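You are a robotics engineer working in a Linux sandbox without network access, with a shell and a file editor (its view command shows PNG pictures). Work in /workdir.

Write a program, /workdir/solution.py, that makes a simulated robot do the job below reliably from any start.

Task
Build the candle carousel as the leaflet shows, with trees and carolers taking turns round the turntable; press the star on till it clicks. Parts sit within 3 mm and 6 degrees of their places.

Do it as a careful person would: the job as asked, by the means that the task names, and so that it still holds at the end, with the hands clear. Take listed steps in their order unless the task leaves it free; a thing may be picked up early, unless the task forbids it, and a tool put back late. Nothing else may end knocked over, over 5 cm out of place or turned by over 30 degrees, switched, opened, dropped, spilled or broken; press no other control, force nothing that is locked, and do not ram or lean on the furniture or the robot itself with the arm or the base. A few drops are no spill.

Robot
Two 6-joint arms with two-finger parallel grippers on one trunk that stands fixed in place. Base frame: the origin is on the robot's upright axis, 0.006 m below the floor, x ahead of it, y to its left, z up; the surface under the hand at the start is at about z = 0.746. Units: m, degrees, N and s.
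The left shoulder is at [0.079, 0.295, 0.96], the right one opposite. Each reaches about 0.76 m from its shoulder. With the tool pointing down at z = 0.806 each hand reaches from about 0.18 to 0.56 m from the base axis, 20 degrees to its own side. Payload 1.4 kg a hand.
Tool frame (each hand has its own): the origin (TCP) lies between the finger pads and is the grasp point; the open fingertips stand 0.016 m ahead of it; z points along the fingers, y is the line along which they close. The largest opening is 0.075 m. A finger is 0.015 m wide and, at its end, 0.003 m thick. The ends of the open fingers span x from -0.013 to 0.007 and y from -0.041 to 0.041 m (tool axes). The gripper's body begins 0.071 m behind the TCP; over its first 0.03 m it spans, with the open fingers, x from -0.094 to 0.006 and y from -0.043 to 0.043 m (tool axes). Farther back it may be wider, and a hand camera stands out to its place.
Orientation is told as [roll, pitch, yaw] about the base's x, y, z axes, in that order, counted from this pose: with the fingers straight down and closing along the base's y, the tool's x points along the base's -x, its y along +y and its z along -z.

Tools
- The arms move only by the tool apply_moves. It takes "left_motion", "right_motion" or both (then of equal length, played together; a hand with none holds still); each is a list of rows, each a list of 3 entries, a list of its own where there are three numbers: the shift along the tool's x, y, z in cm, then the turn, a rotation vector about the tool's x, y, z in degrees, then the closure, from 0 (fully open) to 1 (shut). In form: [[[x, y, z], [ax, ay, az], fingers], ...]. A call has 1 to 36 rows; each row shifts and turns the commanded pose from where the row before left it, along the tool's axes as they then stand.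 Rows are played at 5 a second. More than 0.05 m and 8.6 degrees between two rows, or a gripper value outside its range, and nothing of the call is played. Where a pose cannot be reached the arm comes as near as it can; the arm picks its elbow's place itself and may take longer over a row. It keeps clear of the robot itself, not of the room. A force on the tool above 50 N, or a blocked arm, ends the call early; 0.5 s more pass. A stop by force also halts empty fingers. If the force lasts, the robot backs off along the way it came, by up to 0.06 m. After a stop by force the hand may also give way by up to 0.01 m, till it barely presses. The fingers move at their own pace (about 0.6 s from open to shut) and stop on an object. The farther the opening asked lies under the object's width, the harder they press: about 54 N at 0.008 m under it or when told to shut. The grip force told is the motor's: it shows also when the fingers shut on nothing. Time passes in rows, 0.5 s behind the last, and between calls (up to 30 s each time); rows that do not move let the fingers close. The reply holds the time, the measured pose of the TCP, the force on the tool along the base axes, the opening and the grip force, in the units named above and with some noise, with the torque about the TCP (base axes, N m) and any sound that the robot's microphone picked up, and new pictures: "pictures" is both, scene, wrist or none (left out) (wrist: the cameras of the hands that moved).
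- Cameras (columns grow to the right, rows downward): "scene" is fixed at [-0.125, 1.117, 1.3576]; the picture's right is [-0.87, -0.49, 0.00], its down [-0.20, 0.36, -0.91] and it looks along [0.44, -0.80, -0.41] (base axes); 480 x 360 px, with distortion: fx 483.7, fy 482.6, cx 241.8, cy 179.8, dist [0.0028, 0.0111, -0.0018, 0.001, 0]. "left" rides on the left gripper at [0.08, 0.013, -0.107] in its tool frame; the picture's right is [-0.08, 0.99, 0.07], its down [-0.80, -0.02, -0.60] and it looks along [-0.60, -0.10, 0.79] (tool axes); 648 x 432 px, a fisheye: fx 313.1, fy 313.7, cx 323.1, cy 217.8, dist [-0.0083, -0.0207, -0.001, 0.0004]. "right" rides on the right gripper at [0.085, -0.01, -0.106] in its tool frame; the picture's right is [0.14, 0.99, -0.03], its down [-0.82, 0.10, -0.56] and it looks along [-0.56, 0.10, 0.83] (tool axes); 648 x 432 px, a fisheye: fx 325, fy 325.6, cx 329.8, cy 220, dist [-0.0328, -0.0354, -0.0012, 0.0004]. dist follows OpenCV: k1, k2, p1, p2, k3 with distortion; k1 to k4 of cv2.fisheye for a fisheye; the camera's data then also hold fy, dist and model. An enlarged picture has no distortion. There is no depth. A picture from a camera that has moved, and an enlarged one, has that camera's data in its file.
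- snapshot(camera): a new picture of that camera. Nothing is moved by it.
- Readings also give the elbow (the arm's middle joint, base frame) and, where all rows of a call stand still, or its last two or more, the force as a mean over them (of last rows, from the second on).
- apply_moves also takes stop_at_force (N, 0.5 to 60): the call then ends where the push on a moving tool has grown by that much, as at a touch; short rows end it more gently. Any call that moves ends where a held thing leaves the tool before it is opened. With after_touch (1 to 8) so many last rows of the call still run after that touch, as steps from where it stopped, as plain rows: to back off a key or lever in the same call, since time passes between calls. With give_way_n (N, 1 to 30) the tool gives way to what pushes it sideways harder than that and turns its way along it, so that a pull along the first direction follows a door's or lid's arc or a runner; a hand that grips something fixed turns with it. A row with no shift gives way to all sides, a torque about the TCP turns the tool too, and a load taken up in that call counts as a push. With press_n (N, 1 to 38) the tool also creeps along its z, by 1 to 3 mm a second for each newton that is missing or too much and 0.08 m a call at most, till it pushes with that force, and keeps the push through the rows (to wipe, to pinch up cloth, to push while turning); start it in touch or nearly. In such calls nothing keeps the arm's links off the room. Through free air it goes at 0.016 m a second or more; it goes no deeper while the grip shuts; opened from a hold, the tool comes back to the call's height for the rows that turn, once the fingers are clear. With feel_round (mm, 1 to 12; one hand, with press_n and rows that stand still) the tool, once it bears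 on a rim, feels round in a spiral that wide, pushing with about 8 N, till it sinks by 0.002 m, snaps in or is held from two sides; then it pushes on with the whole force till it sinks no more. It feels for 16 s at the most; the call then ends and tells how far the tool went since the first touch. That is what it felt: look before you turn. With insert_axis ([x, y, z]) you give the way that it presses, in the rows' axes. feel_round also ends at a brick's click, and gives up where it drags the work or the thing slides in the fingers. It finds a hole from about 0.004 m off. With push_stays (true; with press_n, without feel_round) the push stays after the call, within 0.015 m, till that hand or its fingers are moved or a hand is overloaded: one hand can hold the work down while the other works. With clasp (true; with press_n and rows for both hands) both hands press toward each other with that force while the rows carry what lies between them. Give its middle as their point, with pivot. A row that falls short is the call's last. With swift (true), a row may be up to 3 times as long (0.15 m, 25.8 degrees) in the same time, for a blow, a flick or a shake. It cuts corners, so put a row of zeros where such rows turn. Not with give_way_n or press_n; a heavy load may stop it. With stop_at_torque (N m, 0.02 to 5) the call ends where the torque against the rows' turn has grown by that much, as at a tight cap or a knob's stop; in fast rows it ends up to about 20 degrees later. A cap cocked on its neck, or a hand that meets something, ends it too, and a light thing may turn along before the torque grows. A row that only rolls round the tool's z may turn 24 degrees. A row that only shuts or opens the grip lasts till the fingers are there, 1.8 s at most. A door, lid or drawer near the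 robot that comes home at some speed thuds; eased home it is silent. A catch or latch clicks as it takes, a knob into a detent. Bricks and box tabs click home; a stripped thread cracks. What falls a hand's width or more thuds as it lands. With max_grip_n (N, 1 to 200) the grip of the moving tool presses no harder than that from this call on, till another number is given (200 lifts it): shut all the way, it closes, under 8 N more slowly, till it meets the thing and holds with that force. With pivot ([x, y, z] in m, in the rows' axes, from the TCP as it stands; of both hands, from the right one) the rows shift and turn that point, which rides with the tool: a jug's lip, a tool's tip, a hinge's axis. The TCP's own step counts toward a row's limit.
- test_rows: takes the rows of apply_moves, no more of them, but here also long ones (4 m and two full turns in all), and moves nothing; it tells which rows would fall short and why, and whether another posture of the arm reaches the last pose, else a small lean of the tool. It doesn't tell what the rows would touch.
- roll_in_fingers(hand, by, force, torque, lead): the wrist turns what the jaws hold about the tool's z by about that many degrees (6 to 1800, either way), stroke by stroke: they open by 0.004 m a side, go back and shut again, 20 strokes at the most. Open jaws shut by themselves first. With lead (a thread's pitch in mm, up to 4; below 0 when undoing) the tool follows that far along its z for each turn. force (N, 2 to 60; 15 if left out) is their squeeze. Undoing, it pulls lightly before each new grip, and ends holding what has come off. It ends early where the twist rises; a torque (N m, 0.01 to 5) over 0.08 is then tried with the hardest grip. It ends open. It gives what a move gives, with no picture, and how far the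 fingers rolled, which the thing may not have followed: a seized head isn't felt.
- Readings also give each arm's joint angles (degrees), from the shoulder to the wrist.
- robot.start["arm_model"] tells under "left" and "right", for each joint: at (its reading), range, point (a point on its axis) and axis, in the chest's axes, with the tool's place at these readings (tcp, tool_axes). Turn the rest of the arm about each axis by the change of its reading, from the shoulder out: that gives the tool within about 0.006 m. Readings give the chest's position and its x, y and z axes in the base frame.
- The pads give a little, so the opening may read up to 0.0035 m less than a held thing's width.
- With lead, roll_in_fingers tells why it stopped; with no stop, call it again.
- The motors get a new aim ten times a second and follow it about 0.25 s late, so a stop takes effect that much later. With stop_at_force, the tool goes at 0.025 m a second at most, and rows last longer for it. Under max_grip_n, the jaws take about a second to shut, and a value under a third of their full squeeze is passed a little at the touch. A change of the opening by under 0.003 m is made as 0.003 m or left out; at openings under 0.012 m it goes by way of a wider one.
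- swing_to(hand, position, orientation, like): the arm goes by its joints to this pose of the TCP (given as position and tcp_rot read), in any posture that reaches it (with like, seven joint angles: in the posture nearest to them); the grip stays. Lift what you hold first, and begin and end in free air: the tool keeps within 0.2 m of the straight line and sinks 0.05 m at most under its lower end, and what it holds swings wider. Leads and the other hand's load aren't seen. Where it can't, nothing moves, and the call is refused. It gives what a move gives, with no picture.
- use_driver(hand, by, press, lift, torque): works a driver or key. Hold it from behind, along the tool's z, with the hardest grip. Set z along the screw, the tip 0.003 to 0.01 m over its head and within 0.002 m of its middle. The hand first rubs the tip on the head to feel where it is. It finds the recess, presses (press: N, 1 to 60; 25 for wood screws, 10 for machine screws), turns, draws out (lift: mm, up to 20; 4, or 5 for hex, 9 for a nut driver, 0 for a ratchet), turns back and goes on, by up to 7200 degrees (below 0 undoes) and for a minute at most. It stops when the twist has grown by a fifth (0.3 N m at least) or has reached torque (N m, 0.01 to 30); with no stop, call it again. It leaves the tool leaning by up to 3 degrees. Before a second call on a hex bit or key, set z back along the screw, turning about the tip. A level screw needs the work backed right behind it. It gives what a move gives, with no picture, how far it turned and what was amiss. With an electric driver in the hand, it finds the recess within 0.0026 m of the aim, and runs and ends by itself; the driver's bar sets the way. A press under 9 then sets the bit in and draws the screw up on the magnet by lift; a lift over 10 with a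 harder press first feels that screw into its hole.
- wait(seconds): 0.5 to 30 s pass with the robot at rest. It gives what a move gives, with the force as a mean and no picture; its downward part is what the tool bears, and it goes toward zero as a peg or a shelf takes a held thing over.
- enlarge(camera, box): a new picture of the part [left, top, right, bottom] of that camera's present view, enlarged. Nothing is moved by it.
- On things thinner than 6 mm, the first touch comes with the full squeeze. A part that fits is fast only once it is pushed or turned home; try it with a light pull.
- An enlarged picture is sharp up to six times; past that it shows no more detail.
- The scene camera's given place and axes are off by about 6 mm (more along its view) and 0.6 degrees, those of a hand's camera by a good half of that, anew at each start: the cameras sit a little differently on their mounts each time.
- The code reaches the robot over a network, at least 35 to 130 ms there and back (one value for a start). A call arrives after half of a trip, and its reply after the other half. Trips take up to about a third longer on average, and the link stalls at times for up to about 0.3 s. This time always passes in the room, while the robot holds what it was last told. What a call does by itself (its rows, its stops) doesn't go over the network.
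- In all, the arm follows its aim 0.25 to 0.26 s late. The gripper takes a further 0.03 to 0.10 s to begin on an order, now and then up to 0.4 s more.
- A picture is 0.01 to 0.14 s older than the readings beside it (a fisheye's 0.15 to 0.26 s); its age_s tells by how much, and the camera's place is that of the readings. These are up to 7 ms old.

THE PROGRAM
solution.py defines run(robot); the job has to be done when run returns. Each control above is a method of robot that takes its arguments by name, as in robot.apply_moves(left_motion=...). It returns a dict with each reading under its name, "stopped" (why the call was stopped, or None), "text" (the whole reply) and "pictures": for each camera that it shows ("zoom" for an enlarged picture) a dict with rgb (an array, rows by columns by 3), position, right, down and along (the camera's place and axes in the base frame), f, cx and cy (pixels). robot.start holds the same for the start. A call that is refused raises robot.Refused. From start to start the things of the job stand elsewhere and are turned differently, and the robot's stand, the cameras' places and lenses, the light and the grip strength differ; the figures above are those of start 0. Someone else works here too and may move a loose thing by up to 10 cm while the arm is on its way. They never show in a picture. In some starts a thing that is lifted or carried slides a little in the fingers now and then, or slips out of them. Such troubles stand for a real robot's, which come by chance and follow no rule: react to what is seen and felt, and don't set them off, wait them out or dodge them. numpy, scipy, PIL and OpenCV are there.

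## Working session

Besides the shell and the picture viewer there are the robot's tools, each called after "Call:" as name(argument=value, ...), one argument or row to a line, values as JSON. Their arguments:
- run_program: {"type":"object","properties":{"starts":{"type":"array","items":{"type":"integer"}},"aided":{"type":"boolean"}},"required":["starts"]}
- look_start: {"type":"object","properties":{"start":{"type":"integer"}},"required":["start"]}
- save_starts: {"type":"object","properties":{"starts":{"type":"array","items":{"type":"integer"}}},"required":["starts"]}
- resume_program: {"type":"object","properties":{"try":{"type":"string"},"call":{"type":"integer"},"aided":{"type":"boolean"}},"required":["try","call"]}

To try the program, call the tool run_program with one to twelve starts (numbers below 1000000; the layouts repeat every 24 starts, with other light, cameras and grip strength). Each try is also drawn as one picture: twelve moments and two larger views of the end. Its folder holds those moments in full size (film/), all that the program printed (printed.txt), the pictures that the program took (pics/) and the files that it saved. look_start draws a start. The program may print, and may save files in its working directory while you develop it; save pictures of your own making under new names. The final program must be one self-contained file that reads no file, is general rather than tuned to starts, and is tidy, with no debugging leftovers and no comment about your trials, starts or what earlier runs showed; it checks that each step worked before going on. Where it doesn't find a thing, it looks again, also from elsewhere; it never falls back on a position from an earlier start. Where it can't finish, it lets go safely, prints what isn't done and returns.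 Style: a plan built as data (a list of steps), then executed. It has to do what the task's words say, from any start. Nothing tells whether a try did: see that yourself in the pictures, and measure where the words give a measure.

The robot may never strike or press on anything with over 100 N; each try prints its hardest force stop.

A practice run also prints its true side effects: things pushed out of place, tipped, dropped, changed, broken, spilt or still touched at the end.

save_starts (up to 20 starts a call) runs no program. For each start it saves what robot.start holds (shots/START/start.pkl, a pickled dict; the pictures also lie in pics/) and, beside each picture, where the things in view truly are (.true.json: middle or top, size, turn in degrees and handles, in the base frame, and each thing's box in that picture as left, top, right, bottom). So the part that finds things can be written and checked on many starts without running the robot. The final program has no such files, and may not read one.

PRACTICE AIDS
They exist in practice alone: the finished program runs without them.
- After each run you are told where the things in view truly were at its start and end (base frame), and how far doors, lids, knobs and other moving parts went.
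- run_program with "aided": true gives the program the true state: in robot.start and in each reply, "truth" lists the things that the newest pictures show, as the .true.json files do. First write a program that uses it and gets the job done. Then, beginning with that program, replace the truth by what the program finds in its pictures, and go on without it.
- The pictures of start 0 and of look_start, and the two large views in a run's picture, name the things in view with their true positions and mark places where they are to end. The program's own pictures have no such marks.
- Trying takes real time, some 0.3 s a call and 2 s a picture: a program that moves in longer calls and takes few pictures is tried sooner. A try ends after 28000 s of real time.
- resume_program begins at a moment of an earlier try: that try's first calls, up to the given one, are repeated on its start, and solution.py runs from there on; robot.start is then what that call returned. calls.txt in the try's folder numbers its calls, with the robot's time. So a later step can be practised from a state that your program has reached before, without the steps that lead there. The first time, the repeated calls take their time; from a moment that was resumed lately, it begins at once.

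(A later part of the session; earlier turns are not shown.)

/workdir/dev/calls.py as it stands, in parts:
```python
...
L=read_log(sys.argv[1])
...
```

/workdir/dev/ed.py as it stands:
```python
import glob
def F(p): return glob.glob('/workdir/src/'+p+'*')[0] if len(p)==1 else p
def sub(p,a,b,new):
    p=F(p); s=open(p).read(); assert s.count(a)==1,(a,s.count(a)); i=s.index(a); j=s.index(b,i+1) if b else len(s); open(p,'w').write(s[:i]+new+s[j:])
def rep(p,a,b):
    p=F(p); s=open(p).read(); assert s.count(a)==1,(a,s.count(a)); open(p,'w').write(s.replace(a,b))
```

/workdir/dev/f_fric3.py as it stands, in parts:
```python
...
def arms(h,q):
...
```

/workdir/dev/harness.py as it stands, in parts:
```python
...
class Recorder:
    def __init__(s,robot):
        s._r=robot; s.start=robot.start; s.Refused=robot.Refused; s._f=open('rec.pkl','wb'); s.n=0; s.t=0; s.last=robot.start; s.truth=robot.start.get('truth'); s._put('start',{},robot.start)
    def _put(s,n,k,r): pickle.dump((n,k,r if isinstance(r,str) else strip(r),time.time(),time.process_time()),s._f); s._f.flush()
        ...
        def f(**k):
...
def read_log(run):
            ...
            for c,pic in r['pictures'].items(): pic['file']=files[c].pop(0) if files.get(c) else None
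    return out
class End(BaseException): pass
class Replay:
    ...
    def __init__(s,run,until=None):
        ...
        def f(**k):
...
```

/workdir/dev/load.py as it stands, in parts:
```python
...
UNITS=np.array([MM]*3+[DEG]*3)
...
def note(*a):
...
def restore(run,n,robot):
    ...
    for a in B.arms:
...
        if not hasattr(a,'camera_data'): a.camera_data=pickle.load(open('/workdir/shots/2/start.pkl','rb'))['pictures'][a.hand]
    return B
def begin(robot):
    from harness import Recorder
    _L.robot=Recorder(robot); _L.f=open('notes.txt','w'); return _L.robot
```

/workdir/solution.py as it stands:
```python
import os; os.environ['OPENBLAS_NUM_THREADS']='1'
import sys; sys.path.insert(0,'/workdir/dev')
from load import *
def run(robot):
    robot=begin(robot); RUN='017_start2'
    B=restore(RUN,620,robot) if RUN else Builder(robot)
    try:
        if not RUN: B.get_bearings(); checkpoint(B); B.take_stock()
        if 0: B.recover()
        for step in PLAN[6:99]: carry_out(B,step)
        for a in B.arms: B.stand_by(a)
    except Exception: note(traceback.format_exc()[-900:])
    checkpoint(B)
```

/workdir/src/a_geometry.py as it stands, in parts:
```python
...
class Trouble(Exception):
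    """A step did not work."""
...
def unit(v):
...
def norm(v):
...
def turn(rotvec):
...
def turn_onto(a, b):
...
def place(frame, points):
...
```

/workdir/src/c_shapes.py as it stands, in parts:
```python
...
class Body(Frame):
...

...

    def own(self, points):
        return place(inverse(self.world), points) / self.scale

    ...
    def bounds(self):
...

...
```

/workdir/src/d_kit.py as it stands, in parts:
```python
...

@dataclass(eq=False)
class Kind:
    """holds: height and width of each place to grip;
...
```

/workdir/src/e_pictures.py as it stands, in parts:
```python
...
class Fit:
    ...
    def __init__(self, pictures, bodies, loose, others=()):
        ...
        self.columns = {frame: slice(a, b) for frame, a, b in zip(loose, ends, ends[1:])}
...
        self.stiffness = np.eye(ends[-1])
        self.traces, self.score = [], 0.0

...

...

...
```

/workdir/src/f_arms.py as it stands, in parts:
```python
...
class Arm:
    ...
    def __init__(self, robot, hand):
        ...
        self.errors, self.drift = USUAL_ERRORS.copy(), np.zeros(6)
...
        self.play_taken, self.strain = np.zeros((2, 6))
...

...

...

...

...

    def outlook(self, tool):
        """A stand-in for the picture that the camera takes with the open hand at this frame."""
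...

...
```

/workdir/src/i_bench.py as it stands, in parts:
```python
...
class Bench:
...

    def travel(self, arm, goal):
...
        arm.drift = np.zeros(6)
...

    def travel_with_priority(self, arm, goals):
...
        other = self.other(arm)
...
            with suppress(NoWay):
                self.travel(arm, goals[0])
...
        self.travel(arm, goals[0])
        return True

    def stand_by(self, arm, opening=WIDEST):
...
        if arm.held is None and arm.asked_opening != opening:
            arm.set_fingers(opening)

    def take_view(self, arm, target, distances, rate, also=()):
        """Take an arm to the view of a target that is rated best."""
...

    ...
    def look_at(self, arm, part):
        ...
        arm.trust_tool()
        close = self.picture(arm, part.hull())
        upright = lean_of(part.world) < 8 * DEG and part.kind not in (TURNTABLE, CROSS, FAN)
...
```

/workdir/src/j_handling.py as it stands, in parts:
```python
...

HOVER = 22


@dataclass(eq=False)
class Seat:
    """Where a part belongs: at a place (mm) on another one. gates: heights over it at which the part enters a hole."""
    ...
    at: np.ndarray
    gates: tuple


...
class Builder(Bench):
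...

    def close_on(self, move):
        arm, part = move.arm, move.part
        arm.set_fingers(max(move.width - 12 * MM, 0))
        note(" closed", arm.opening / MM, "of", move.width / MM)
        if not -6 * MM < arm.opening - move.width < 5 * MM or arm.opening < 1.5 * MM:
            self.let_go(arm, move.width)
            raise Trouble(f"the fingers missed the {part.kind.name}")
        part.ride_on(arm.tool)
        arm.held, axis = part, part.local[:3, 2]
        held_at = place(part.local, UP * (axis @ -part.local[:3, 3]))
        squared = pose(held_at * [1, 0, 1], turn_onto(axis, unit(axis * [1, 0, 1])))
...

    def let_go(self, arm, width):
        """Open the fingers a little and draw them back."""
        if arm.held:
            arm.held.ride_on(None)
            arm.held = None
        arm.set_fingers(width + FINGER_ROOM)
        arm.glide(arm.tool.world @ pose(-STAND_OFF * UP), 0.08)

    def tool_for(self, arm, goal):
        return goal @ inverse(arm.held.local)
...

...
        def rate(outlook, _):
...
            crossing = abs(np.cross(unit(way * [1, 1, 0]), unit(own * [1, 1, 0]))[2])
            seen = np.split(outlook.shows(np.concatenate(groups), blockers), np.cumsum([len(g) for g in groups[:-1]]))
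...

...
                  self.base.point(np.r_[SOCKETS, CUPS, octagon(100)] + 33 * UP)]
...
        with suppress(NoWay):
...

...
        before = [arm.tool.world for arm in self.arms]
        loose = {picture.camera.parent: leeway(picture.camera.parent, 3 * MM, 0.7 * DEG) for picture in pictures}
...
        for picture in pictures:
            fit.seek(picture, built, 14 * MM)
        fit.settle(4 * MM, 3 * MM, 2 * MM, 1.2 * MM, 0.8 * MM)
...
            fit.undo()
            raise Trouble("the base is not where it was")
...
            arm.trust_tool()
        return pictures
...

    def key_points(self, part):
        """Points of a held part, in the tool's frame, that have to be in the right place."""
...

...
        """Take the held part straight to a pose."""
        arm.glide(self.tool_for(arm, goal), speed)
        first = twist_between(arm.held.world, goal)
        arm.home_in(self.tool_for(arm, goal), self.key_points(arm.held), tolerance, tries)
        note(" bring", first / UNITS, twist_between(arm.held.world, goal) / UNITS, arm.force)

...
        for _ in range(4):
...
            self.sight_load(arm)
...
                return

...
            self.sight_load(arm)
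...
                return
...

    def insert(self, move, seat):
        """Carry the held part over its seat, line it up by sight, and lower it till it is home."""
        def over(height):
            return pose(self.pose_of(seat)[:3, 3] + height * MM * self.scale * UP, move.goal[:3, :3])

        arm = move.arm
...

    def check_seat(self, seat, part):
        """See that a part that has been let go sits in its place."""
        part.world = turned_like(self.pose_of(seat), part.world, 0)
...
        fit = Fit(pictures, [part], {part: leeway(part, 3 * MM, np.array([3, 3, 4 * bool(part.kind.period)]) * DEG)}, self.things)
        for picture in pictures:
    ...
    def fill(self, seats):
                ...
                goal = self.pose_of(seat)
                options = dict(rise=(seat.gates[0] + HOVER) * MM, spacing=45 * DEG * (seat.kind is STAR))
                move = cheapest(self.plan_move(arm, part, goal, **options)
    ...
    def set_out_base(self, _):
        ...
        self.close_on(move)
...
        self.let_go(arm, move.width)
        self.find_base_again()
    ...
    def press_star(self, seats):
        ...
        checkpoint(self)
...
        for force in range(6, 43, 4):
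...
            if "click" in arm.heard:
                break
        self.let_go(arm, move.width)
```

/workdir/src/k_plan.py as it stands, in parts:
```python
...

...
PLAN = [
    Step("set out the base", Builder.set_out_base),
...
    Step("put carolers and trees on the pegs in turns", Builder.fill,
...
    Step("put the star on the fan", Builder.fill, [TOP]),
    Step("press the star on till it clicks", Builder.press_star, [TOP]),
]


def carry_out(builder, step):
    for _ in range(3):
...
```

```bash
cd /workdir/dev && python - <<'E'
from ed import *
sub('i','    def travel(self','    def take_view','''    def travel(self, arm, goal):
        stations, narrow = self.space(arm).route(goal, max(arm.opening, arm.asked_opening), arm.load())
        arm.drift = np.zeros(6)
        arm.follow(stations, np.where(narrow, 0.09, 0.22 if arm.held is None else 0.16))

    def travel_with_priority(self, arm, goals):
        """Go to the first of these postures; the other arm makes way for all of them. Tells whether it had to."""
        other = self.other(arm)
        if Space(arm, 0, [other.bulk()]).gaps(*arm.balls(goals, WIDEST, load=arm.load())).min() > 25 * MM:
            with suppress(NoWay):
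                self.travel(arm, goals[0])
                return False
        rests = other.rests()
        gaps = Space(other, 0, arm.sweep(goals)).gaps(*other.balls(rests, WIDEST), 2 * WIDE_BERTH)
        self.travel(other, rests[gaps.round(3).argmax()])
        self.travel(arm, goals[0])
        return True

    def stand_by(self, arm, opening=WIDEST):
        if travel_time(arm.rests(), arm.joints).min() > 0.1:
            self.travel(arm, arm.rests()[0])
        if arm.held is None and arm.asked_opening != opening:
            arm.set_fingers(opening)

''')
rep('f','''    def outlook(self''','''    def load(self):
        return None if self.held is None else place(self.held.local, self.held.skeleton())

    def sweep(self, goals):
        """Bodies that stand for the room that the arm needs at these postures and on its way to the first."""
        way = np.linspace(self.joints, goals[0], 4)
        raised = self.solve(shifted(tool_pose(self.hand, way), 0.09 * UP))[0]
        return [self.bulk(joints, WIDEST) for joints in np.r_[goals[1:], way, raised]]

    def rests(self):
        """Postures to wait in, each farther out to the side than the one before."""
        side = np.sign(SHOULDER[self.hand][1])
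        first = self.solve(hand_pose((0.34, side * 0.3, 1.01), -side * 35 * DEG, 20 * DEG))[0]
        return first + np.outer((0, 25 * DEG, 50 * DEG), (side, 0, 0, 0, 0, 0))

    def outlook(self''')

sub('j','    def close_on(','    def tool_for','''    def close_on(self, move):
        arm, part = move.arm, move.part
        arm.set_fingers(max(move.width - 12 * MM, 0))
        note(" closed", arm.opening / MM, "of", move.width / MM)
        if not -6 * MM < arm.opening - move.width < 5 * MM or arm.opening < 1.5 * MM:
            self.let_go(arm, move.width)
            raise Trouble(f"the fingers missed the {part.kind.name}")
        part.ride_on(arm.tool)
        arm.held, axis = part, part.local[:3, 2]
        held_at = place(part.local, UP * (axis @ -part.local[:3, 3]))
        squared = pose(held_at * [1, 0, 1], turn_onto(axis, unit(axis * [1, 0, 1])))
        part.local = arm.grasp = squared @ pose(-held_at) @ part.local

    def let_go(self, arm, width):
        """Open the fingers a little and draw them back."""
        if arm.held:
            arm.held.ride_on(None)
            arm.held = None
        arm.set_fingers(width + FINGER_ROOM)
        arm.glide(arm.tool.world @ pose(-STAND_OFF * UP), 0.08)

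''')
sub('j','    def watch(self','    def key_points','''    def watch(self, worker, poses):
        """Have the other hand's camera look from aside at where the held part will be, in each of these poses."""
        def rate(outlook, _):
            way, own = outlook.camera.position - middle, place(tools[0], worker.mount[:3, 3]) - middle
            crossing = abs(np.cross(unit(way * [1, 1, 0]), unit(own * [1, 1, 0]))[2])
            seen = np.split(outlook.shows(np.concatenate(groups), blockers), np.cumsum([len(g) for g in groups[:-1]]))
            foot, whole, base = (each.mean() for each in seen)
            return (4 * foot + 4 * whole) * (0.4 + 0.6 * crossing) + 3 * base - 4 * norm(way) - 2 * abs(unit(way)[2] - 0.55)

        part, tools = worker.held, self.tool_for(worker, poses)
        middle = (2 * poses[:, :3, 3].mean(0) + self.base.position) / 3 + 15 * MM * UP
        groups = [place(poses, ring_of(5, 0.009)).reshape(-1, 3), place(poses, part.skeleton()[:16]).reshape(-1, 3),
                  self.base.point(np.r_[SOCKETS, CUPS, octagon(100)] + 33 * UP)]
        postures = worker.solve(np.r_[tools, tools[-1:] @ pose(-STAND_OFF * UP)])[0]
        blockers = [thing for thing in self.things if thing.kind in KIT and thing is not part] + [worker.bulk(postures[0])]
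        with suppress(NoWay):
            self.take_view(self.other(worker), middle, (0.21, 0.27, 0.34), rate, worker.sweep(postures))

    def sight_build(self, arms, focus):
        """Pictures from these hands of the build round some points; the hands' places are learnt from them."""
        built, pictures = self.built(), []
        marks = np.concatenate([place(thing.world, thing.skeleton()) for thing in built])
        for arm in arms:
            seen = marks[arm.outlook(arm.tool).shows(marks, [self.other(arm).bulk()])]
            if len(seen) > 20:
                nearest = seen[np.argsort(norm(seen - focus.mean(0)))[:max(70, len(marks) // 2)]]
                pictures.append(self.picture(arm, np.r_[focus, nearest]))
        before = [arm.tool.world for arm in self.arms]
        loose = {picture.camera.parent: leeway(picture.camera.parent, 3 * MM, 0.7 * DEG) for picture in pictures}
        loose.update({thing: play_of(thing) for thing in built[1:]})
        fit = Fit(pictures, built, loose, self.things)
        for picture in pictures:
            fit.seek(picture, built, 14 * MM)
        fit.settle(4 * MM, 3 * MM, 2 * MM, 1.2 * MM, 0.8 * MM)
        note("  build", len(pictures), fit.support(*built), [twist_between(b, a.tool.world) / UNITS for a, b in zip(self.arms, before)])
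        if pictures and fit.support(*built) < 0.35:
            fit.undo()
            raise Trouble("the base is not where it was")
        for arm in arms:
            arm.trust_tool()
        return pictures

    def sight_load(self, arm):
        """See how the held part sits in the fingers and over the build."""
        part, trials = arm.held, []
        pictures = self.sight_build([arm, self.other(arm)], part.hull())
        was = part.local
        for slip, reach in [(0, 6 * MM)] + [(angle, 16 * MM) for angle in (0, -8, 8, -17, 17, -28, 28)]:
            part.local = pitched(slip * DEG) @ arm.grasp
            twists = leeway(part, (reach / 3, 0.6 * MM, reach / 3), (0.7 * DEG, 4.4 * reach, 0.7 * DEG),
                            arm.tool.position, arm.tool.world[:3, :3])
            if part.kind.period:
                twists = np.c_[twists, leeway(part, 0, (0, 0, 4 * DEG))]
            fit = Fit(pictures, [part], {part: twists}, self.things)
            for picture in pictures:
                fit.seek(picture, [part], reach)
            fit.settle(4 * MM, 3 * MM, 2 * MM, 1.4 * MM, MM, 0.7 * MM)
            trials.append((fit.support(part) - 0.05 * bool(trials), part.local))
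            if trials[-1][0] > 1.3 * part.kind.contrast:
                break
        support, part.local = max(trials, key=lambda trial: trial[0])
        note("  load", [t[0] for t in trials], twist_between(was, part.local) / UNITS)
        if support < 0.65 * part.kind.contrast:
            part.local = arm.grasp
            raise Trouble(f"the {part.kind.name} is not seen in the fingers")
        if norm(place(part.local, part.corners) - place(arm.grasp, part.corners)).max() > 5 * MM:
            arm.grasp = part.local

''')
sub('j','    def bring(self','    def check_seat','''    def bring(self, arm, goal, tolerance=MM, tries=3, speed=0.05):
        """Take the held part straight to a pose."""
        arm.glide(self.tool_for(arm, goal), speed)
        first = twist_between(arm.held.world, goal)
        arm.home_in(self.tool_for(arm, goal), self.key_points(arm.held), tolerance, tries)
        note(" bring", first / UNITS, twist_between(arm.held.world, goal) / UNITS, arm.force)

    def line_up(self, arm, goal):
        """Bring the held part to the pose that goal() gives, and look till it is seen there."""
        for _ in range(4):
            self.bring(arm, goal())
            self.sight_load(arm)
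            note(" lined up", twist_between(arm.held.world, goal()) / UNITS)
            if arm.miss(self.tool_for(arm, goal()), self.key_points(arm.held)) < 1.6 * MM:
                return

    def pass_gate(self, arm, over, gate, stop):
        """Lower the held part through a hole's mouth to the height stop, circling more widely at each try."""
        for radius in (0, 1.5 * MM, 2.5 * MM, 2.5 * MM, 3.5 * MM):
            self.line_up(arm, lambda: over(gate + 5))
            heights = np.r_[np.linspace(gate + 2, gate - 4, 14 if radius else 2), np.linspace(gate - 5, stop, 4)]
            wrist = forward(arm.hand, arm.joints)[3, :3, 3] - arm.held.position
            aside = radius * heading(1.25 * np.arange(len(heights))) + 2.5 * MM * unit(wrist) * [1, 1, 0]
            poses = shifted(np.array([over(height) for height in heights]), aside * (heights > gate - 5)[:, None])
            arm.follow([arm.solve(self.tool_for(arm, poses))[0]], [0.018 if radius else 0.025])
            self.bring(arm, over(stop), 2.5 * MM, 0)
            self.sight_load(arm)
            note(" home", radius / MM, twist_between(arm.held.world, over(max(stop, 0))) / UNITS)
            if arm.held.position[2] < over(gate - 4.5)[2, 3]:
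                return
            self.bring(arm, over(gate + 10), tries=0)
        self.bring(arm, shifted(arm.held.world, 15 * MM * UP), tries=0)
        raise Trouble(f"the {arm.held.kind.name} did not go in")

    def insert(self, move, seat):
        """Carry the held part over its seat, line it up by sight, and lower it till it is home."""
        def over(height):
            return pose(self.pose_of(seat)[:3, 3] + height * MM * self.scale * UP, move.goal[:3, :3])

        arm = move.arm
        poses = np.array([over(seat.gates[0] + HOVER), over(seat.gates[-1])])
        self.watch(arm, poses)
        self.sight_build([self.other(arm)], poses[:, :3, 3])
        if self.travel_with_priority(arm, arm.solve(self.tool_for(arm, poses))[0]):
            self.watch(arm, poses)
        self.sight_load(arm)
        for gate, stop in zip(seat.gates, [*np.add(seat.gates[1:], 15), -2]):
            self.pass_gate(arm, over, gate, stop)
        self.let_go(arm, move.width)

''')
rep('j','pictures = self.sight_build(part)\n','pictures = self.sight_build(self.arms, part.hull())\n')
rep('j','(max(seat.gates, default=14) + 22) * MM','(seat.gates[0] + HOVER) * MM')
rep('j','    gates: tuple = ()\n','    gates: tuple\n')
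rep('j','''@dataclass(eq=False)
class Seat''','''HOVER = 22


@dataclass(eq=False)
class Seat''')
sub('j','        arm.trim = arm.give(BASE','        self.let_go(arm, move.width)\n        self.find_base_again','''        arm.bear(BASE_WEIGHT * UP, self.base.position)
        self.bring(arm, shifted(start, 12 * MM * UP), 3 * MM, 1, 0.03)
        self.bring(arm, shifted(goal, 12 * MM * UP), tries=0)
        self.bring(arm, shifted(goal, -3 * MM * UP), tries=0, speed=0.02)
''')
sub('j','        arm.heard, rest = "", arm.motors','        self.let_go','''        arm.heard, rest = "", arm.tool.world
        for force in range(6, 43, 4):
            arm.bear(-force * UP, star.middle)
            arm.play([arm.motors_for(arm.solve(rest)[0])] * 3)
            note(" press", force, arm.force, twist_between(rest, arm.tool.world) / UNITS, "click" in arm.heard)
            if "click" in arm.heard:
                break
''')
rep('c','''    def own(self''','''    def hull(self):
        return place(self.world, self.corners * self.scale)

    def own(self''')
rep('c','''        corners = place(self.world, self.corners * self.scale)
        return corners.min(0), corners.max(0)''','''        return self.hull().min(0), self.hull().max(0)''')
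rep('i','place(part.world, part.corners * part.scale))','part.hull())')
sub('e','    def support(self, body)',None,'''    def undo(self):
        for frame, local in self.outset.items():
            frame.local = local

    def support(self, *bodies):
        """The share of the bodies' visible edges that the pictures bear out."""
        return np.concatenate([np.zeros(5)] + [t.support() for t in self.traces if t.body in bodies]).mean()
''')
rep('e','        self.moved = np.zeros(ends[-1])\n','        self.moved, self.outset = np.zeros(ends[-1]), {frame: frame.local for frame in loose}\n')
import re
s=open(F('d')).read(); s=re.sub(r', depth=[\d.]+','',s); s=s.replace('    depth: float = 0.0\n','').replace(' depth: how far it goes into or onto its seat;',''); open(F('d'),'w').write(s)
sub('k','TOP = Seat','def carry_out','''TOP = Seat(STAR, FAN, 32 * UP, (8.8,))
PLAN = [
    Step("set out the base", Builder.set_out_base),
    Step("set the turntable in the bearing", Builder.fill, [Seat(TURNTABLE, BASE, 18.6 * UP, (11.7,))]),
    Step("put carolers and trees on the pegs in turns", Builder.fill,
         [Seat(kind, TURNTABLE, peg + 18 * UP, (8,)) for kind, peg in zip((CAROLER, TREE) * 2, PEGS)]),
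    Step("stand the pillars in the sockets", Builder.fill, [Seat(PILLAR, BASE, at + 18.2 * UP, (13.2,)) for at in SOCKETS]),
    Step("lay the cross on the pillars", Builder.fill, [Seat(CROSS, BASE, 132.8 * UP, (13.2,))]),
    Step("lower the spindle through the cross", Builder.fill, [Seat(SPINDLE, BASE, 36.9 * UP, (119.6, 23.7))]),
    Step("stand the candles in the cups", Builder.fill, [Seat(CANDLE, BASE, at + 18.2 * UP, (13.3,)) for at in CUPS]),
    Step("put the fan on the spindle", Builder.fill, [Seat(FAN, SPINDLE, 141.8 * UP, (14,))]),
    Step("put the star on the fan", Builder.fill, [TOP]),
    Step("press the star on till it clicks", Builder.press_star, [TOP]),
]


''')
rep('/workdir/dev/load.py',"        if not hasattr(a,'camera_data')","        if not hasattr(a,'strain'): a.strain=np.zeros(6)\n        if not hasattr(a,'camera_data')")
rep('f','self.held, self.heard = None, ""','self.held, self.grasp, self.heard = None, pose(), ""')
rep('j','''            self.bring(arm, over(stop), 2.5 * MM, 0)
''','')
E
grep -n "relax\|\.trim\|\.go(\|give(" ../src/*.py; sh mksol.sh 017_start2 620 6; grep -n "^6[89][0-9]" ../runs/017_start2/calls.txt | head -14 | cut -c1-100; tail -2 ../runs/017_start2/calls.txt | cut -c1-100
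```

```text
680:680 1087.1 s enlarge
681:681 1089.9 s apply_moves
682:682 1090.9 s apply_moves
683:683 1090.9 s enlarge
684:684 1091.0 s enlarge
685:685 1092.8 s apply_moves
686:686 1093.8 s apply_moves
687:687 1095.8 s apply_moves
688:688 1095.9 s enlarge
689:689 1096.0 s enlarge
690:690 1099.7 s apply_moves
691:691 1100.9 s apply_moves
692:692 1105.0 s apply_moves
693:693 1105.0 s snapshot
703 1116.1 s apply_moves
704 1117.9 s apply_moves
```

```bash
cd /workdir/dev && python - <<'E'
from ed import *
import os,glob
for n in sorted([int(f.split('_')[-1][:-4]) for f in glob.glob('/workdir/runs/017_start2/ck_*')],reverse=True): os.rename(f'/workdir/runs/017_start2/ck_{n}.pkl',f'/workdir/runs/017_start2/ck_{n+69}.pkl')
H='/workdir/dev/harness.py'
rep(H,"def __init__(s,robot):","def __init__(s,robot,n=0):")
rep(H,"s.n=0; s.t=0; s.last=robot.start","s.n=n; s.t=0; s.last=robot.start")
rep(H,"s._put('start',{},robot.start)","s._put('start',{'n':n},robot.start)")
rep(H,"    return out\nclass End","    return [('pad',{},'pad',*out[0][3:])]*out[0][1].get('n',0)+out\nclass End")
rep('/workdir/dev/load.py','def begin(robot):','def begin(robot,n=0):')
rep('/workdir/dev/load.py','Recorder(robot)','Recorder(robot,n)')
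rep('/workdir/dev/mksol.sh','begin(robot)','begin(robot,${2:-0})')
E
sh mksol.sh 017_start2 689 6
```

```text
(no output)
```

Call:
resume_program(
  try="017_start2",
  call=689,
)

```text
start 2: the program ran to its end; ended at 1384 s after 206 calls; force stops 0; side effects: wc star is still touched; picture: runs/018_start2/film.png
truly, at the start (base frame, m): carousel base middle [0.48, 0.016, 0.762], turned -73.0 degrees; carousel turntable middle [0.403, -0.316, 0.774], turned 157.0 degrees; green fir tree middle [0.364, 0.381, 0.773], turned -19.0 degrees; red caroler middle [0.358, 0.212, 0.776], turned 89.0 degrees; green fir tree middle [0.231, 0.156, 0.773], turned -95.0 degrees; red caroler middle [0.325, 0.297, 0.776], turned 120.0 degrees; carousel pillar middle [0.428, 0.345, 0.812], turned -127.0 degrees; carousel candle middle [0.396, 0.327, 0.785], turned 148.0 degrees; carousel pillar middle [0.443, 0.266, 0.812], turned 19.0 degrees; carousel candle middle [0.406, 0.274, 0.785], turned -164.0 degrees; carousel pillar middle [0.47, 0.232, 0.812], turned 46.0 degrees; carousel candle middle [0.416, 0.221, 0.785], turned 100.0 degrees; carousel pillar middle [0.48, 0.179, 0.812], turned -79.0 degrees; carousel candle middle [0.426, 0.169, 0.785], turned -79.0 degrees; carousel cross middle [0.41, -0.192, 0.764], turned 84.0 degrees; carousel spindle middle [0.285, 0.297, 0.825], turned 173.0 degrees
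truly, at the end (base frame, m): carousel base middle [0.343, -0.033, 0.762], turned -72.0 degrees; carousel turntable middle [0.343, -0.037, 0.796], turned -140.0 degrees; green fir tree middle [0.389, -0.039, 0.783], turned -25.0 degrees; red caroler middle [0.405, -0.028, 0.774], turned 46.0 degrees; green fir tree middle [0.348, -0.06, 0.802], turned 151.0 degrees; red caroler middle [0.393, -0.102, 0.774], turned 28.0 degrees; carousel pillar middle [0.357, -0.074, 0.81], turned 137.0 degrees; carousel candle middle [0.268, -0.061, 0.797], turned -76.0 degrees; carousel pillar middle [0.447, 0.093, 0.756], turned 61.0 degrees; carousel candle middle [0.417, -0.008, 0.796], turned 173.0 degrees; carousel pillar middle [0.297, 0.016, 0.826], turned -6.0 degrees; carousel candle middle [0.319, 0.042, 0.796], turned 45.0 degrees; carousel pillar middle [0.312, -0.095, 0.824], turned -138.0 degrees; carousel candle middle [0.368, -0.109, 0.796], turned -19.0 degrees; carousel cross middle [0.367, -0.035, 0.824], turned -9.0 degrees; carousel spindle middle [0.389, -0.034, 0.848], turned 93.0 degrees
```

```bash
cd /workdir; grep -v -e 'approach' -e ' build ' runs/018_start2/notes.txt | cut -c1-150
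```

```text
689 t0 MOVE candle [-0.0 -85.0 18.2] right 1.29 tilt 48.00
693 t1103 look candle tool [1.1 1.5 -1.9 0.3 -0.4 0.4] part [0.5 0.7 0.9 0.3 0.1 -0.0] 0.87
698 t1111  closed 12.00 of 13.12
703 t1120   load (0.77) [1.4 -0.0 -1.4 0.1 -0.0 -0.2]
705 t1123  bring [1.2 0.9 0.5 0.2 -0.2 -0.2] [-0.7 0.1 -0.3 0.1 0.1 -0.1] [-0.6 0.7 -0.2]
707 t1123   load (0.78) [-0.2 0.1 0.1 -0.0 0.2 0.0]
707 t1123  lined up [-1.2 0.1 -0.0 0.4 0.1 -0.1]
710 t1126   load (0.78) [-0.4 -0.0 -0.3 -0.0 -0.0 0.0]
710 t1126  home 0.00 [-0.3 0.1 0.0 -0.1 -0.2 0.0]
714 t1130 SEATED candle [0.3 -0.1 0.6 -0.6 0.1 -0.0] 0.82 at [0.3 -85.2 18.8]
714 t1130 MOVE candle [85.0 0.0 18.2] left 1.46 tilt 16.00
717 t1134 look candle tool [2.7 0.7 -0.1 -0.5 0.1 0.1] part [0.2 0.3 0.9 -0.3 -0.1 -0.0] 0.92
721 t1140  closed 11.70 of 13.12
728 t1150   load (0.87) [1.1 -0.5 0.3 0.3 0.7 -0.1]
729 t1152  bring [0.6 -0.3 0.0 -0.1 -0.2 0.0] [0.6 -0.3 0.0 -0.1 -0.2 0.0] [0.1 0.0 0.6]
731 t1152   load (0.85) [-0.1 0.9 0.5 -0.5 -0.3 0.1]
731 t1152  lined up [-0.1 -0.6 1.0 -0.5 0.2 0.1]
734 t1155   load (0.81) [-0.3 -0.1 -1.0 0.1 -0.1 -0.0]
734 t1155  home 0.00 [-0.5 0.3 -0.2 -0.2 0.2 -0.1]
738 t1159 SEATED candle [0.6 -0.2 0.4 0.4 -0.6 -0.0] 0.76 at [85.6 -0.3 18.6]
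738 t1159 MOVE candle [-85.0 0.0 18.2] left 1.10 tilt 16.00
741 t1165 look candle tool [0.6 0.9 -0.3 -0.1 0.0 0.2] part [-0.4 -0.0 -1.2 -0.1 -0.1 -0.0] 0.91
745 t1172  closed 11.70 of 13.12
752 t1189   load (0.66) [1.1 0.4 -0.9 0.1 1.6 0.0]
753 t1191  bring [-0.7 -0.1 0.6 -0.1 -0.0 -0.1] [-0.7 -0.1 0.6 -0.1 -0.0 -0.1] [-0.2 -1.4 1.5]
755 t1191   load (0.60 0.41 0.36 0.57 0.36 0.26 0.35 0.16) [0.2 0.0 0.2 -0.0 0.5 -0.0]
755 t1191  lined up [-1.2 -0.9 1.0 -0.4 0.1 -0.1]
758 t1194   load (0.54 0.53 0.30 0.17 0.06 0.24 0.11 0.24) [-1.1 -0.4 1.7 0.2 -1.8 0.1]
758 t1194  home 0.00 [0.1 0.1 2.2 1.0 -1.4 -0.1]
762 t1198 SEATED candle [0.3 0.0 0.8 0.6 0.3 -0.0] 0.77 at [-84.7 -0.1 19.0]
762 t1198 MOVE candle [0.0 85.0 18.2] left 1.08 tilt 40.00
765 t1205 look candle tool [3.0 -0.3 -0.4 -0.5 -0.3 -0.3] part [-0.3 0.6 1.4 -0.4 0.1 0.0] 0.87
769 t1211  closed 12.00 of 13.12
775 t1222   load (0.84) [2.9 0.1 0.0 -0.3 0.4 0.2]
776 t1225  bring [0.1 -0.0 -0.3 0.0 0.1 0.0] [0.1 -0.0 -0.3 0.0 0.1 0.0] [0.0 0.0 0.2]
778 t1225   load (0.77) [0.1 -0.2 -0.2 0.5 0.0 -0.5]
778 t1225  lined up [0.3 0.3 0.0 0.1 -0.4 0.1]
781 t1228   load (0.75) [-0.6 0.1 -0.8 -0.2 0.1 0.2]
781 t1228  home 0.00 [-0.1 0.2 -0.3 -0.3 0.2 0.0]
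785 t1232 SEATED candle [0.1 -0.3 0.5 0.1 0.2 0.0] 0.83 at [0.0 84.7 18.8]
785 t1232 MOVE fan [0.0 0.0 141.8] right 1.03 tilt 32.00
788 t1237 look fan tool [0.8 -1.4 -0.9 0.1 -0.4 0.0] part [0.3 0.2 0.2 -0.0 -0.1 -0.0] 0.81
792 t1244  closed 24.70 of 25.86
799 t1254   load (0.79) [-0.2 -0.1 0.3 -0.2 -0.2 -0.7]
803 t1259  bring [0.8 1.6 1.3 0.2 -0.1 0.0] [-0.6 -0.7 -1.0 -0.1 0.1 -0.1] [-0.5 -0.1 -0.5]
805 t1259   load (0.76) [-0.2 0.0 0.2 -0.2 0.0 -0.4]
805 t1259  lined up [0.2 -1.9 -1.7 0.0 0.2 -0.7]
807 t1263  bring [-0.8 -0.6 -1.7 -0.1 0.1 0.0] [0.2 0.4 0.3 0.1 -0.1 0.0] [0.7 -0.2 0.5]
809 t1263   load (0.78) [0.0 0.0 -0.2 -0.0 -0.0 -0.0]
809 t1263  lined up [0.1 0.5 0.6 0.1 -0.2 -0.0]
812 t1266   load (0.74) [-0.1 -0.0 0.2 0.1 0.1 0.0]
812 t1266  home 0.00 [-0.1 0.3 1.8 0.0 -0.0 0.0]
816 t1270 SEATED fan [0.3 -0.3 -1.7 0.8 0.1 -0.0] 0.77 at [-0.2 -1.9 176.6]
816 t1270 STAGE star 8.74 3.92
819 t1281 look star tool [2.3 -0.9 0.8 -0.6 0.3 0.1] part [0.8 0.4 2.1 8.9 -13.7 -3.1] 0.76
823 t1287  closed 15.30 of 17.02
826 t1296  bring [0.7 0.2 0.7 0.1 0.1 0.1] [0.7 0.2 0.7 0.1 0.1 0.1] [-1.1 -0.2 0.0]
827 t1297  bring [0.1 0.3 -5.4 0.1 -0.0 0.1] [0.1 0.3 -5.4 0.1 -0.0 0.1] [-0.4 -0.1 5.0]
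829 t1301 MOVE star [0.0 0.0 32.0] left 5.36 tilt 88.00
832 t1303 look star tool [2.1 1.1 0.3 -0.0 -0.3 -0.0] part [1.0 1.6 -1.0 -0.5 4.1 -1.9] 0.76
836 t1309  closed 15.30 of 17.02
844 t1324   load (0.52) [-4.0 0.5 -6.2 -2.9 0.8 -0.2]
845 t1327  bring [0.3 -0.1 0.8 -0.1 -0.3 -0.0] [0.3 -0.1 0.8 -0.1 -0.3 -0.0] [0.7 0.8 0.7]
847 t1327   load (0.59) [0.1 0.1 0.1 -0.3 0.1 -0.2]
847 t1327  lined up [0.1 0.7 0.5 0.2 -0.7 -0.2]
850 t1330   load (0.61) [0.1 0.0 -0.1 -0.2 -0.1 0.1]
850 t1330  home 0.00 [0.1 -1.1 -4.2 0.9 1.5 -0.1]
851 t1332  bring [0.4 0.2 0.8 0.1 0.1 0.1] [0.4 0.2 0.8 0.1 0.1 0.1] [0.4 0.4 -1.1]
852 t1334  bring [-0.1 -0.2 1.5 -0.3 -0.0 0.0] [-0.1 -0.2 1.5 -0.3 -0.0 0.0] [0.1 0.0 -0.1]
854 t1334   load (0.57) [-0.1 -0.1 0.0 0.3 0.1 0.0]
854 t1334  lined up [-2.7 1.9 1.7 -0.6 0.0 0.3]
855 t1336  bring [-0.0 0.4 0.8 0.1 -0.1 0.0] [-0.0 0.4 0.8 0.1 -0.1 0.0] [1.6 -0.4 -0.5]
857 t1336   load (0.60) [0.1 0.2 -0.1 -0.2 0.1 0.0]
857 t1336  lined up [0.2 0.2 1.2 -0.1 -0.3 -0.0]
860 t1340   load (0.61) [0.1 -0.1 -0.0 0.4 -0.1 0.1]
860 t1340  home 1.50 [0.1 -1.2 -4.2 0.7 1.8 0.2]
861 t1343  bring [0.9 0.4 2.1 -0.1 -0.2 -0.2] [0.9 0.4 2.1 -0.1 -0.2 -0.2] [-0.8 -0.3 -1.3]
862 t1344  bring [-0.2 0.1 2.0 -0.1 -0.2 0.0] [-0.2 0.1 2.0 -0.1 -0.2 0.0] [-0.4 -1.7 0.3]
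864 t1344   load (0.60) [-0.0 0.1 0.0 -0.1 0.0 -0.1]
864 t1344  lined up [-1.7 2.3 1.9 -0.1 -0.5 -0.0]
865 t1346  bring [-0.0 -0.0 -0.1 -0.0 -0.1 -0.0] [-0.0 -0.0 -0.1 -0.0 -0.1 -0.0] [0.3 0.0 -0.6]
867 t1346   load (0.59) [-0.0 0.0 -0.1 0.0 0.2 0.1]
867 t1346  lined up [-0.6 -0.5 0.3 -0.2 -0.1 -0.1]
870 t1351   load (0.63) [0.1 -0.0 -0.0 -0.1 -0.2 -0.1]
870 t1351  home 2.50 [0.1 -1.1 -4.1 1.0 1.2 0.3]
871 t1354  bring [0.3 0.4 1.2 -0.2 -0.1 -0.2] [0.3 0.4 1.2 -0.2 -0.1 -0.2] [0.3 0.6 0.0]
873 t1356  bring [1.0 -0.6 3.6 -0.4 -0.6 0.0] [-0.0 -0.0 0.6 -0.0 -0.0 0.0] [-0.1 -0.2 -0.3]
875 t1356   load (0.59) [-0.1 -0.1 0.1 -0.2 0.1 -0.1]
875 t1356  lined up [-0.3 2.2 1.5 -0.2 -0.3 -0.1]
876 t1359  bring [-0.7 0.3 -0.0 -0.0 0.1 0.0] [-0.7 0.3 -0.0 -0.0 0.1 0.0] [0.1 -0.3 -0.1]
878 t1359   load (0.60) [-0.0 0.1 0.0 0.2 0.0 0.2]
878 t1359  lined up [-1.1 -0.1 0.1 -0.0 0.3 0.1]
881 t1364   load (0.58) [0.0 -0.1 0.0 -0.0 -0.1 -0.1]
881 t1364  home 2.50 [1.3 -3.4 -7.1 1.1 1.7 -0.1]
882 t1366  bring [1.3 -1.0 2.4 -0.2 -0.2 -0.2] [1.3 -1.0 2.4 -0.2 -0.2 -0.2] [0.2 0.2 -1.7]
884 t1369  bring [0.8 0.3 2.0 -0.0 -0.3 0.1] [0.3 0.2 1.2 -0.1 -0.2 0.1] [1.1 -1.0 -1.7]
886 t1369   load (0.61) [-0.2 0.0 -0.1 0.1 -0.0 0.1]
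886 t1369  lined up [-2.7 3.4 2.5 -0.2 -0.5 0.2]
887 t1371  bring [0.1 -0.2 0.2 -0.0 -0.1 -0.0] [0.1 -0.2 0.2 -0.0 -0.1 -0.0] [-0.8 0.5 0.8]
889 t1371   load (0.57) [-0.8 0.0 0.6 -0.4 -0.8 -0.5]
889 t1371  lined up [0.5 0.7 -0.1 0.8 -0.3 -0.3]
892 t1377   load (0.62) [1.0 -0.1 -0.6 0.5 0.9 0.5]
892 t1377  home 3.50 [0.2 -1.2 -4.1 -0.5 1.5 0.6]
893 t1380  bring [0.3 -0.2 1.8 -0.2 -0.2 0.0] [0.3 -0.2 1.8 -0.2 -0.2 0.0] [-0.6 0.8 0.8]
894 t1381  bring [0.5 -0.3 1.7 -0.2 -0.3 -0.0] [0.5 -0.3 1.7 -0.2 -0.3 -0.0] [0.3 -0.4 -0.8]
894 t1381 TROUBLE the star did not go in
895 t1384  line 53, in travel_with_priority
    self.travel(arm, goals[0])
    ~~~~~~~~~~~^^^^^^^^^^^^^^^
  File "/workdir/src/i_bench.py", line 46, in travel
    arm.follow(stations, np.where(narrow, 0.09, 0.22 if arm.held is None else 0.16))
    ~~~~~~~~~~^^^^^^^^^^^^^^^^^^^^^^^^^^^^^^^^^^^^^^^^^^^^^^^^^^^^^^^^^^^^^^^^^^^^^^
  File "/workdir/src/f_arms.py", line 208, in follow
    self.play(targets[1:] + targets[-1:])
    ~~~~~~~~~^^^^^^^^^^^^^^^^^^^^^^^^^^^^
  File "/workdir/src/f_arms.py", line 190, in play
    self.send(np.array(aims[first:first + 36]), openings[first:first + 36])
    ~~~~~~~~~^^^^^^^^^^^^^^^^^^^^^^^^^^^^^^^^^^^^^^^^^^^^^^^^^^^^^^^^^^^^^^
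  File "/workdir/src/f_arms.py", line 175, in send
    raise Trouble(f"the {self.hand} arm was {reply['stopped']}")
load.Trouble: the left arm was stopped in row 9 (left hand): the arm was blocked; the commanded pose is now the measured one
```

View /workdir/runs/018_start2/film.png

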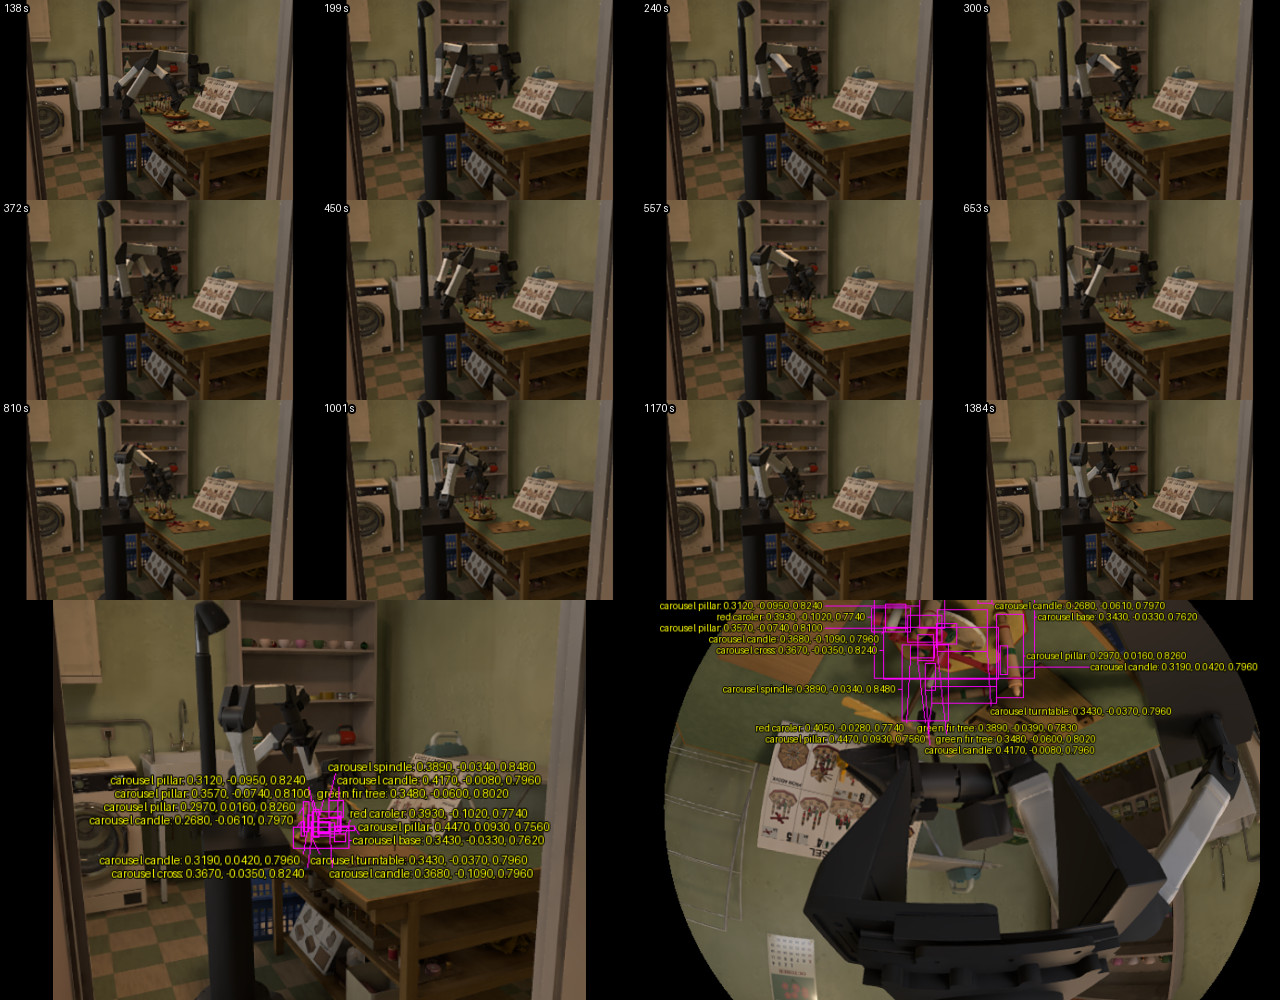

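```bash
cd /workdir/dev && python calls.py 018 893 895 | cut -c1-260; cat > /tmp/a.py <<'E'
from viz import *
B=restore('018_start2',894,None); L=read_log('018'); arm=B.arms[0]
T=[tool_pose('left',arm.aim)]
for s,t,c in L[895][1]['left_motion']: T.append(T[-1]@pose(np.array(s)/100,turn(np.array(t)*DEG)))
T=np.array(T); J,room=arm.solve(T); g=B.space(arm).clearance(J+arm.slack(J),arm.opening,load=arm.load())
for t,j,r,x in zip(T,J,room,g): print((t[:3,3]/MM).round(),(j/DEG).round(),round(r,2),round(x/MM))
print(L[895][2]['text'][:700]); print(L[894][2]['left_joint angles'])
E
python /tmp/a.py 2>&1 || PYTHONPATH=$PYTHONPATH:. python /tmp/a.py
```

```text
893 apply left 4 1379.7 [364.6  25.3 956.8] [-34.5, -87.8, -31.3] F [-0.6, 0.8, 0.8] 0.0153 56.1  
894 apply left 4 1381.0 [364.2  25.9 970. ] [-34.6, -87.5, -31.1] F [0.3, -0.4, -0.8] 0.0153 55.6  
895 apply left 11 1383.5 [513.9 -55.9 919. ] [150.1, -79.0, 145.5] F [0.8, 0.1, -1.8] 0.0153 56.5 stopped in row 9 (left hand): the arm was blocked; the commanded pose is now the measured one {'the left wrist leant on something, up to 80 N': '', 'stops so far'
Traceback (most recent call last):
  File "/tmp/a.py", line 1, in <module>
    from viz import *
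ModuleNotFoundError: No module named 'viz'
[365.  25. 974.] [ -28.    4.   62. -154.  -38.   -0.] 0.4 23
[376.  18. 966.] [ -28.    8.   59. -155.  -38.   -0.] 0.43 14
[400.   3. 956.] [ -28.   16.   53. -156.  -38.    0.] 0.4 -2
[422. -10. 941.] [ -28.   23.   47. -158.  -38.    0.] 0.37 -8
[442. -23. 923.] [ -29.   30.   42. -160.  -37.    0.] 0.34 -12
[460. -35. 903.] [ -29.   37.   36. -162.  -37.    0.] 0.31 -21
[476. -45. 879.] [ -29.   44.   31. -163.  -37.    0.] 0.28 -31
[488. -54. 853.] [ -29.   51.   25. -165.  -37.    0.] 0.25 -27
[498. -62. 826.] [ -29.   58.   20. -167.  -37.    0.] 0.22 -39
[505. -68. 798.] [ -30.   64.   15. -168.  -37.    0.] 0.19 -68
[507. -70. 784.] [ -30.   67.   13. -169.  -37.    1.] 0.18 -81
[507. -70. 784.] [ -30.   67.   13. -169.  -37.    1.] 0.18 -81
time: 1383.5
left_position: [0.5139, -0.0559, 0.919]
left_tcp_rot: [150.1, -79.0, 145.5]
left_contact_force: [0.8, 0.1, -1.8]
left_torque: [0.0, 0.01, -0.01]
left_opening: 0.0153
left_grip_force: 56.5
left_joint angles: [28.2, 49.3, 0.0, 111.9, -83.0, 53.9, 1.5]
left_elbow: [0.254, 0.1961, 1.132]
right_position: [0.2631, -0.0916, 1.0517]
right_tcp_rot: [-0.9, -29.2, 47.2]
right_contact_force: [0.0, -0.6, 0.2]
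right_torque: [0.0, 0.04, -0.01]
right_opening: 0.0746
right_grip_force: 0.0
right_joint angles: [46.1, -11.4, 0.0, 100.5, 61.7, 90.4, -0.9]
right_elbow: [0.0378, -0.3229, 1.2189]
left joints allow a turn about the tool's z of: [60.0, -110.0]
the left wrist leant on something, up to 80 
[27.5, 4.4, 0.0, 151.8, -63.5, 51.8, -0.2]
```

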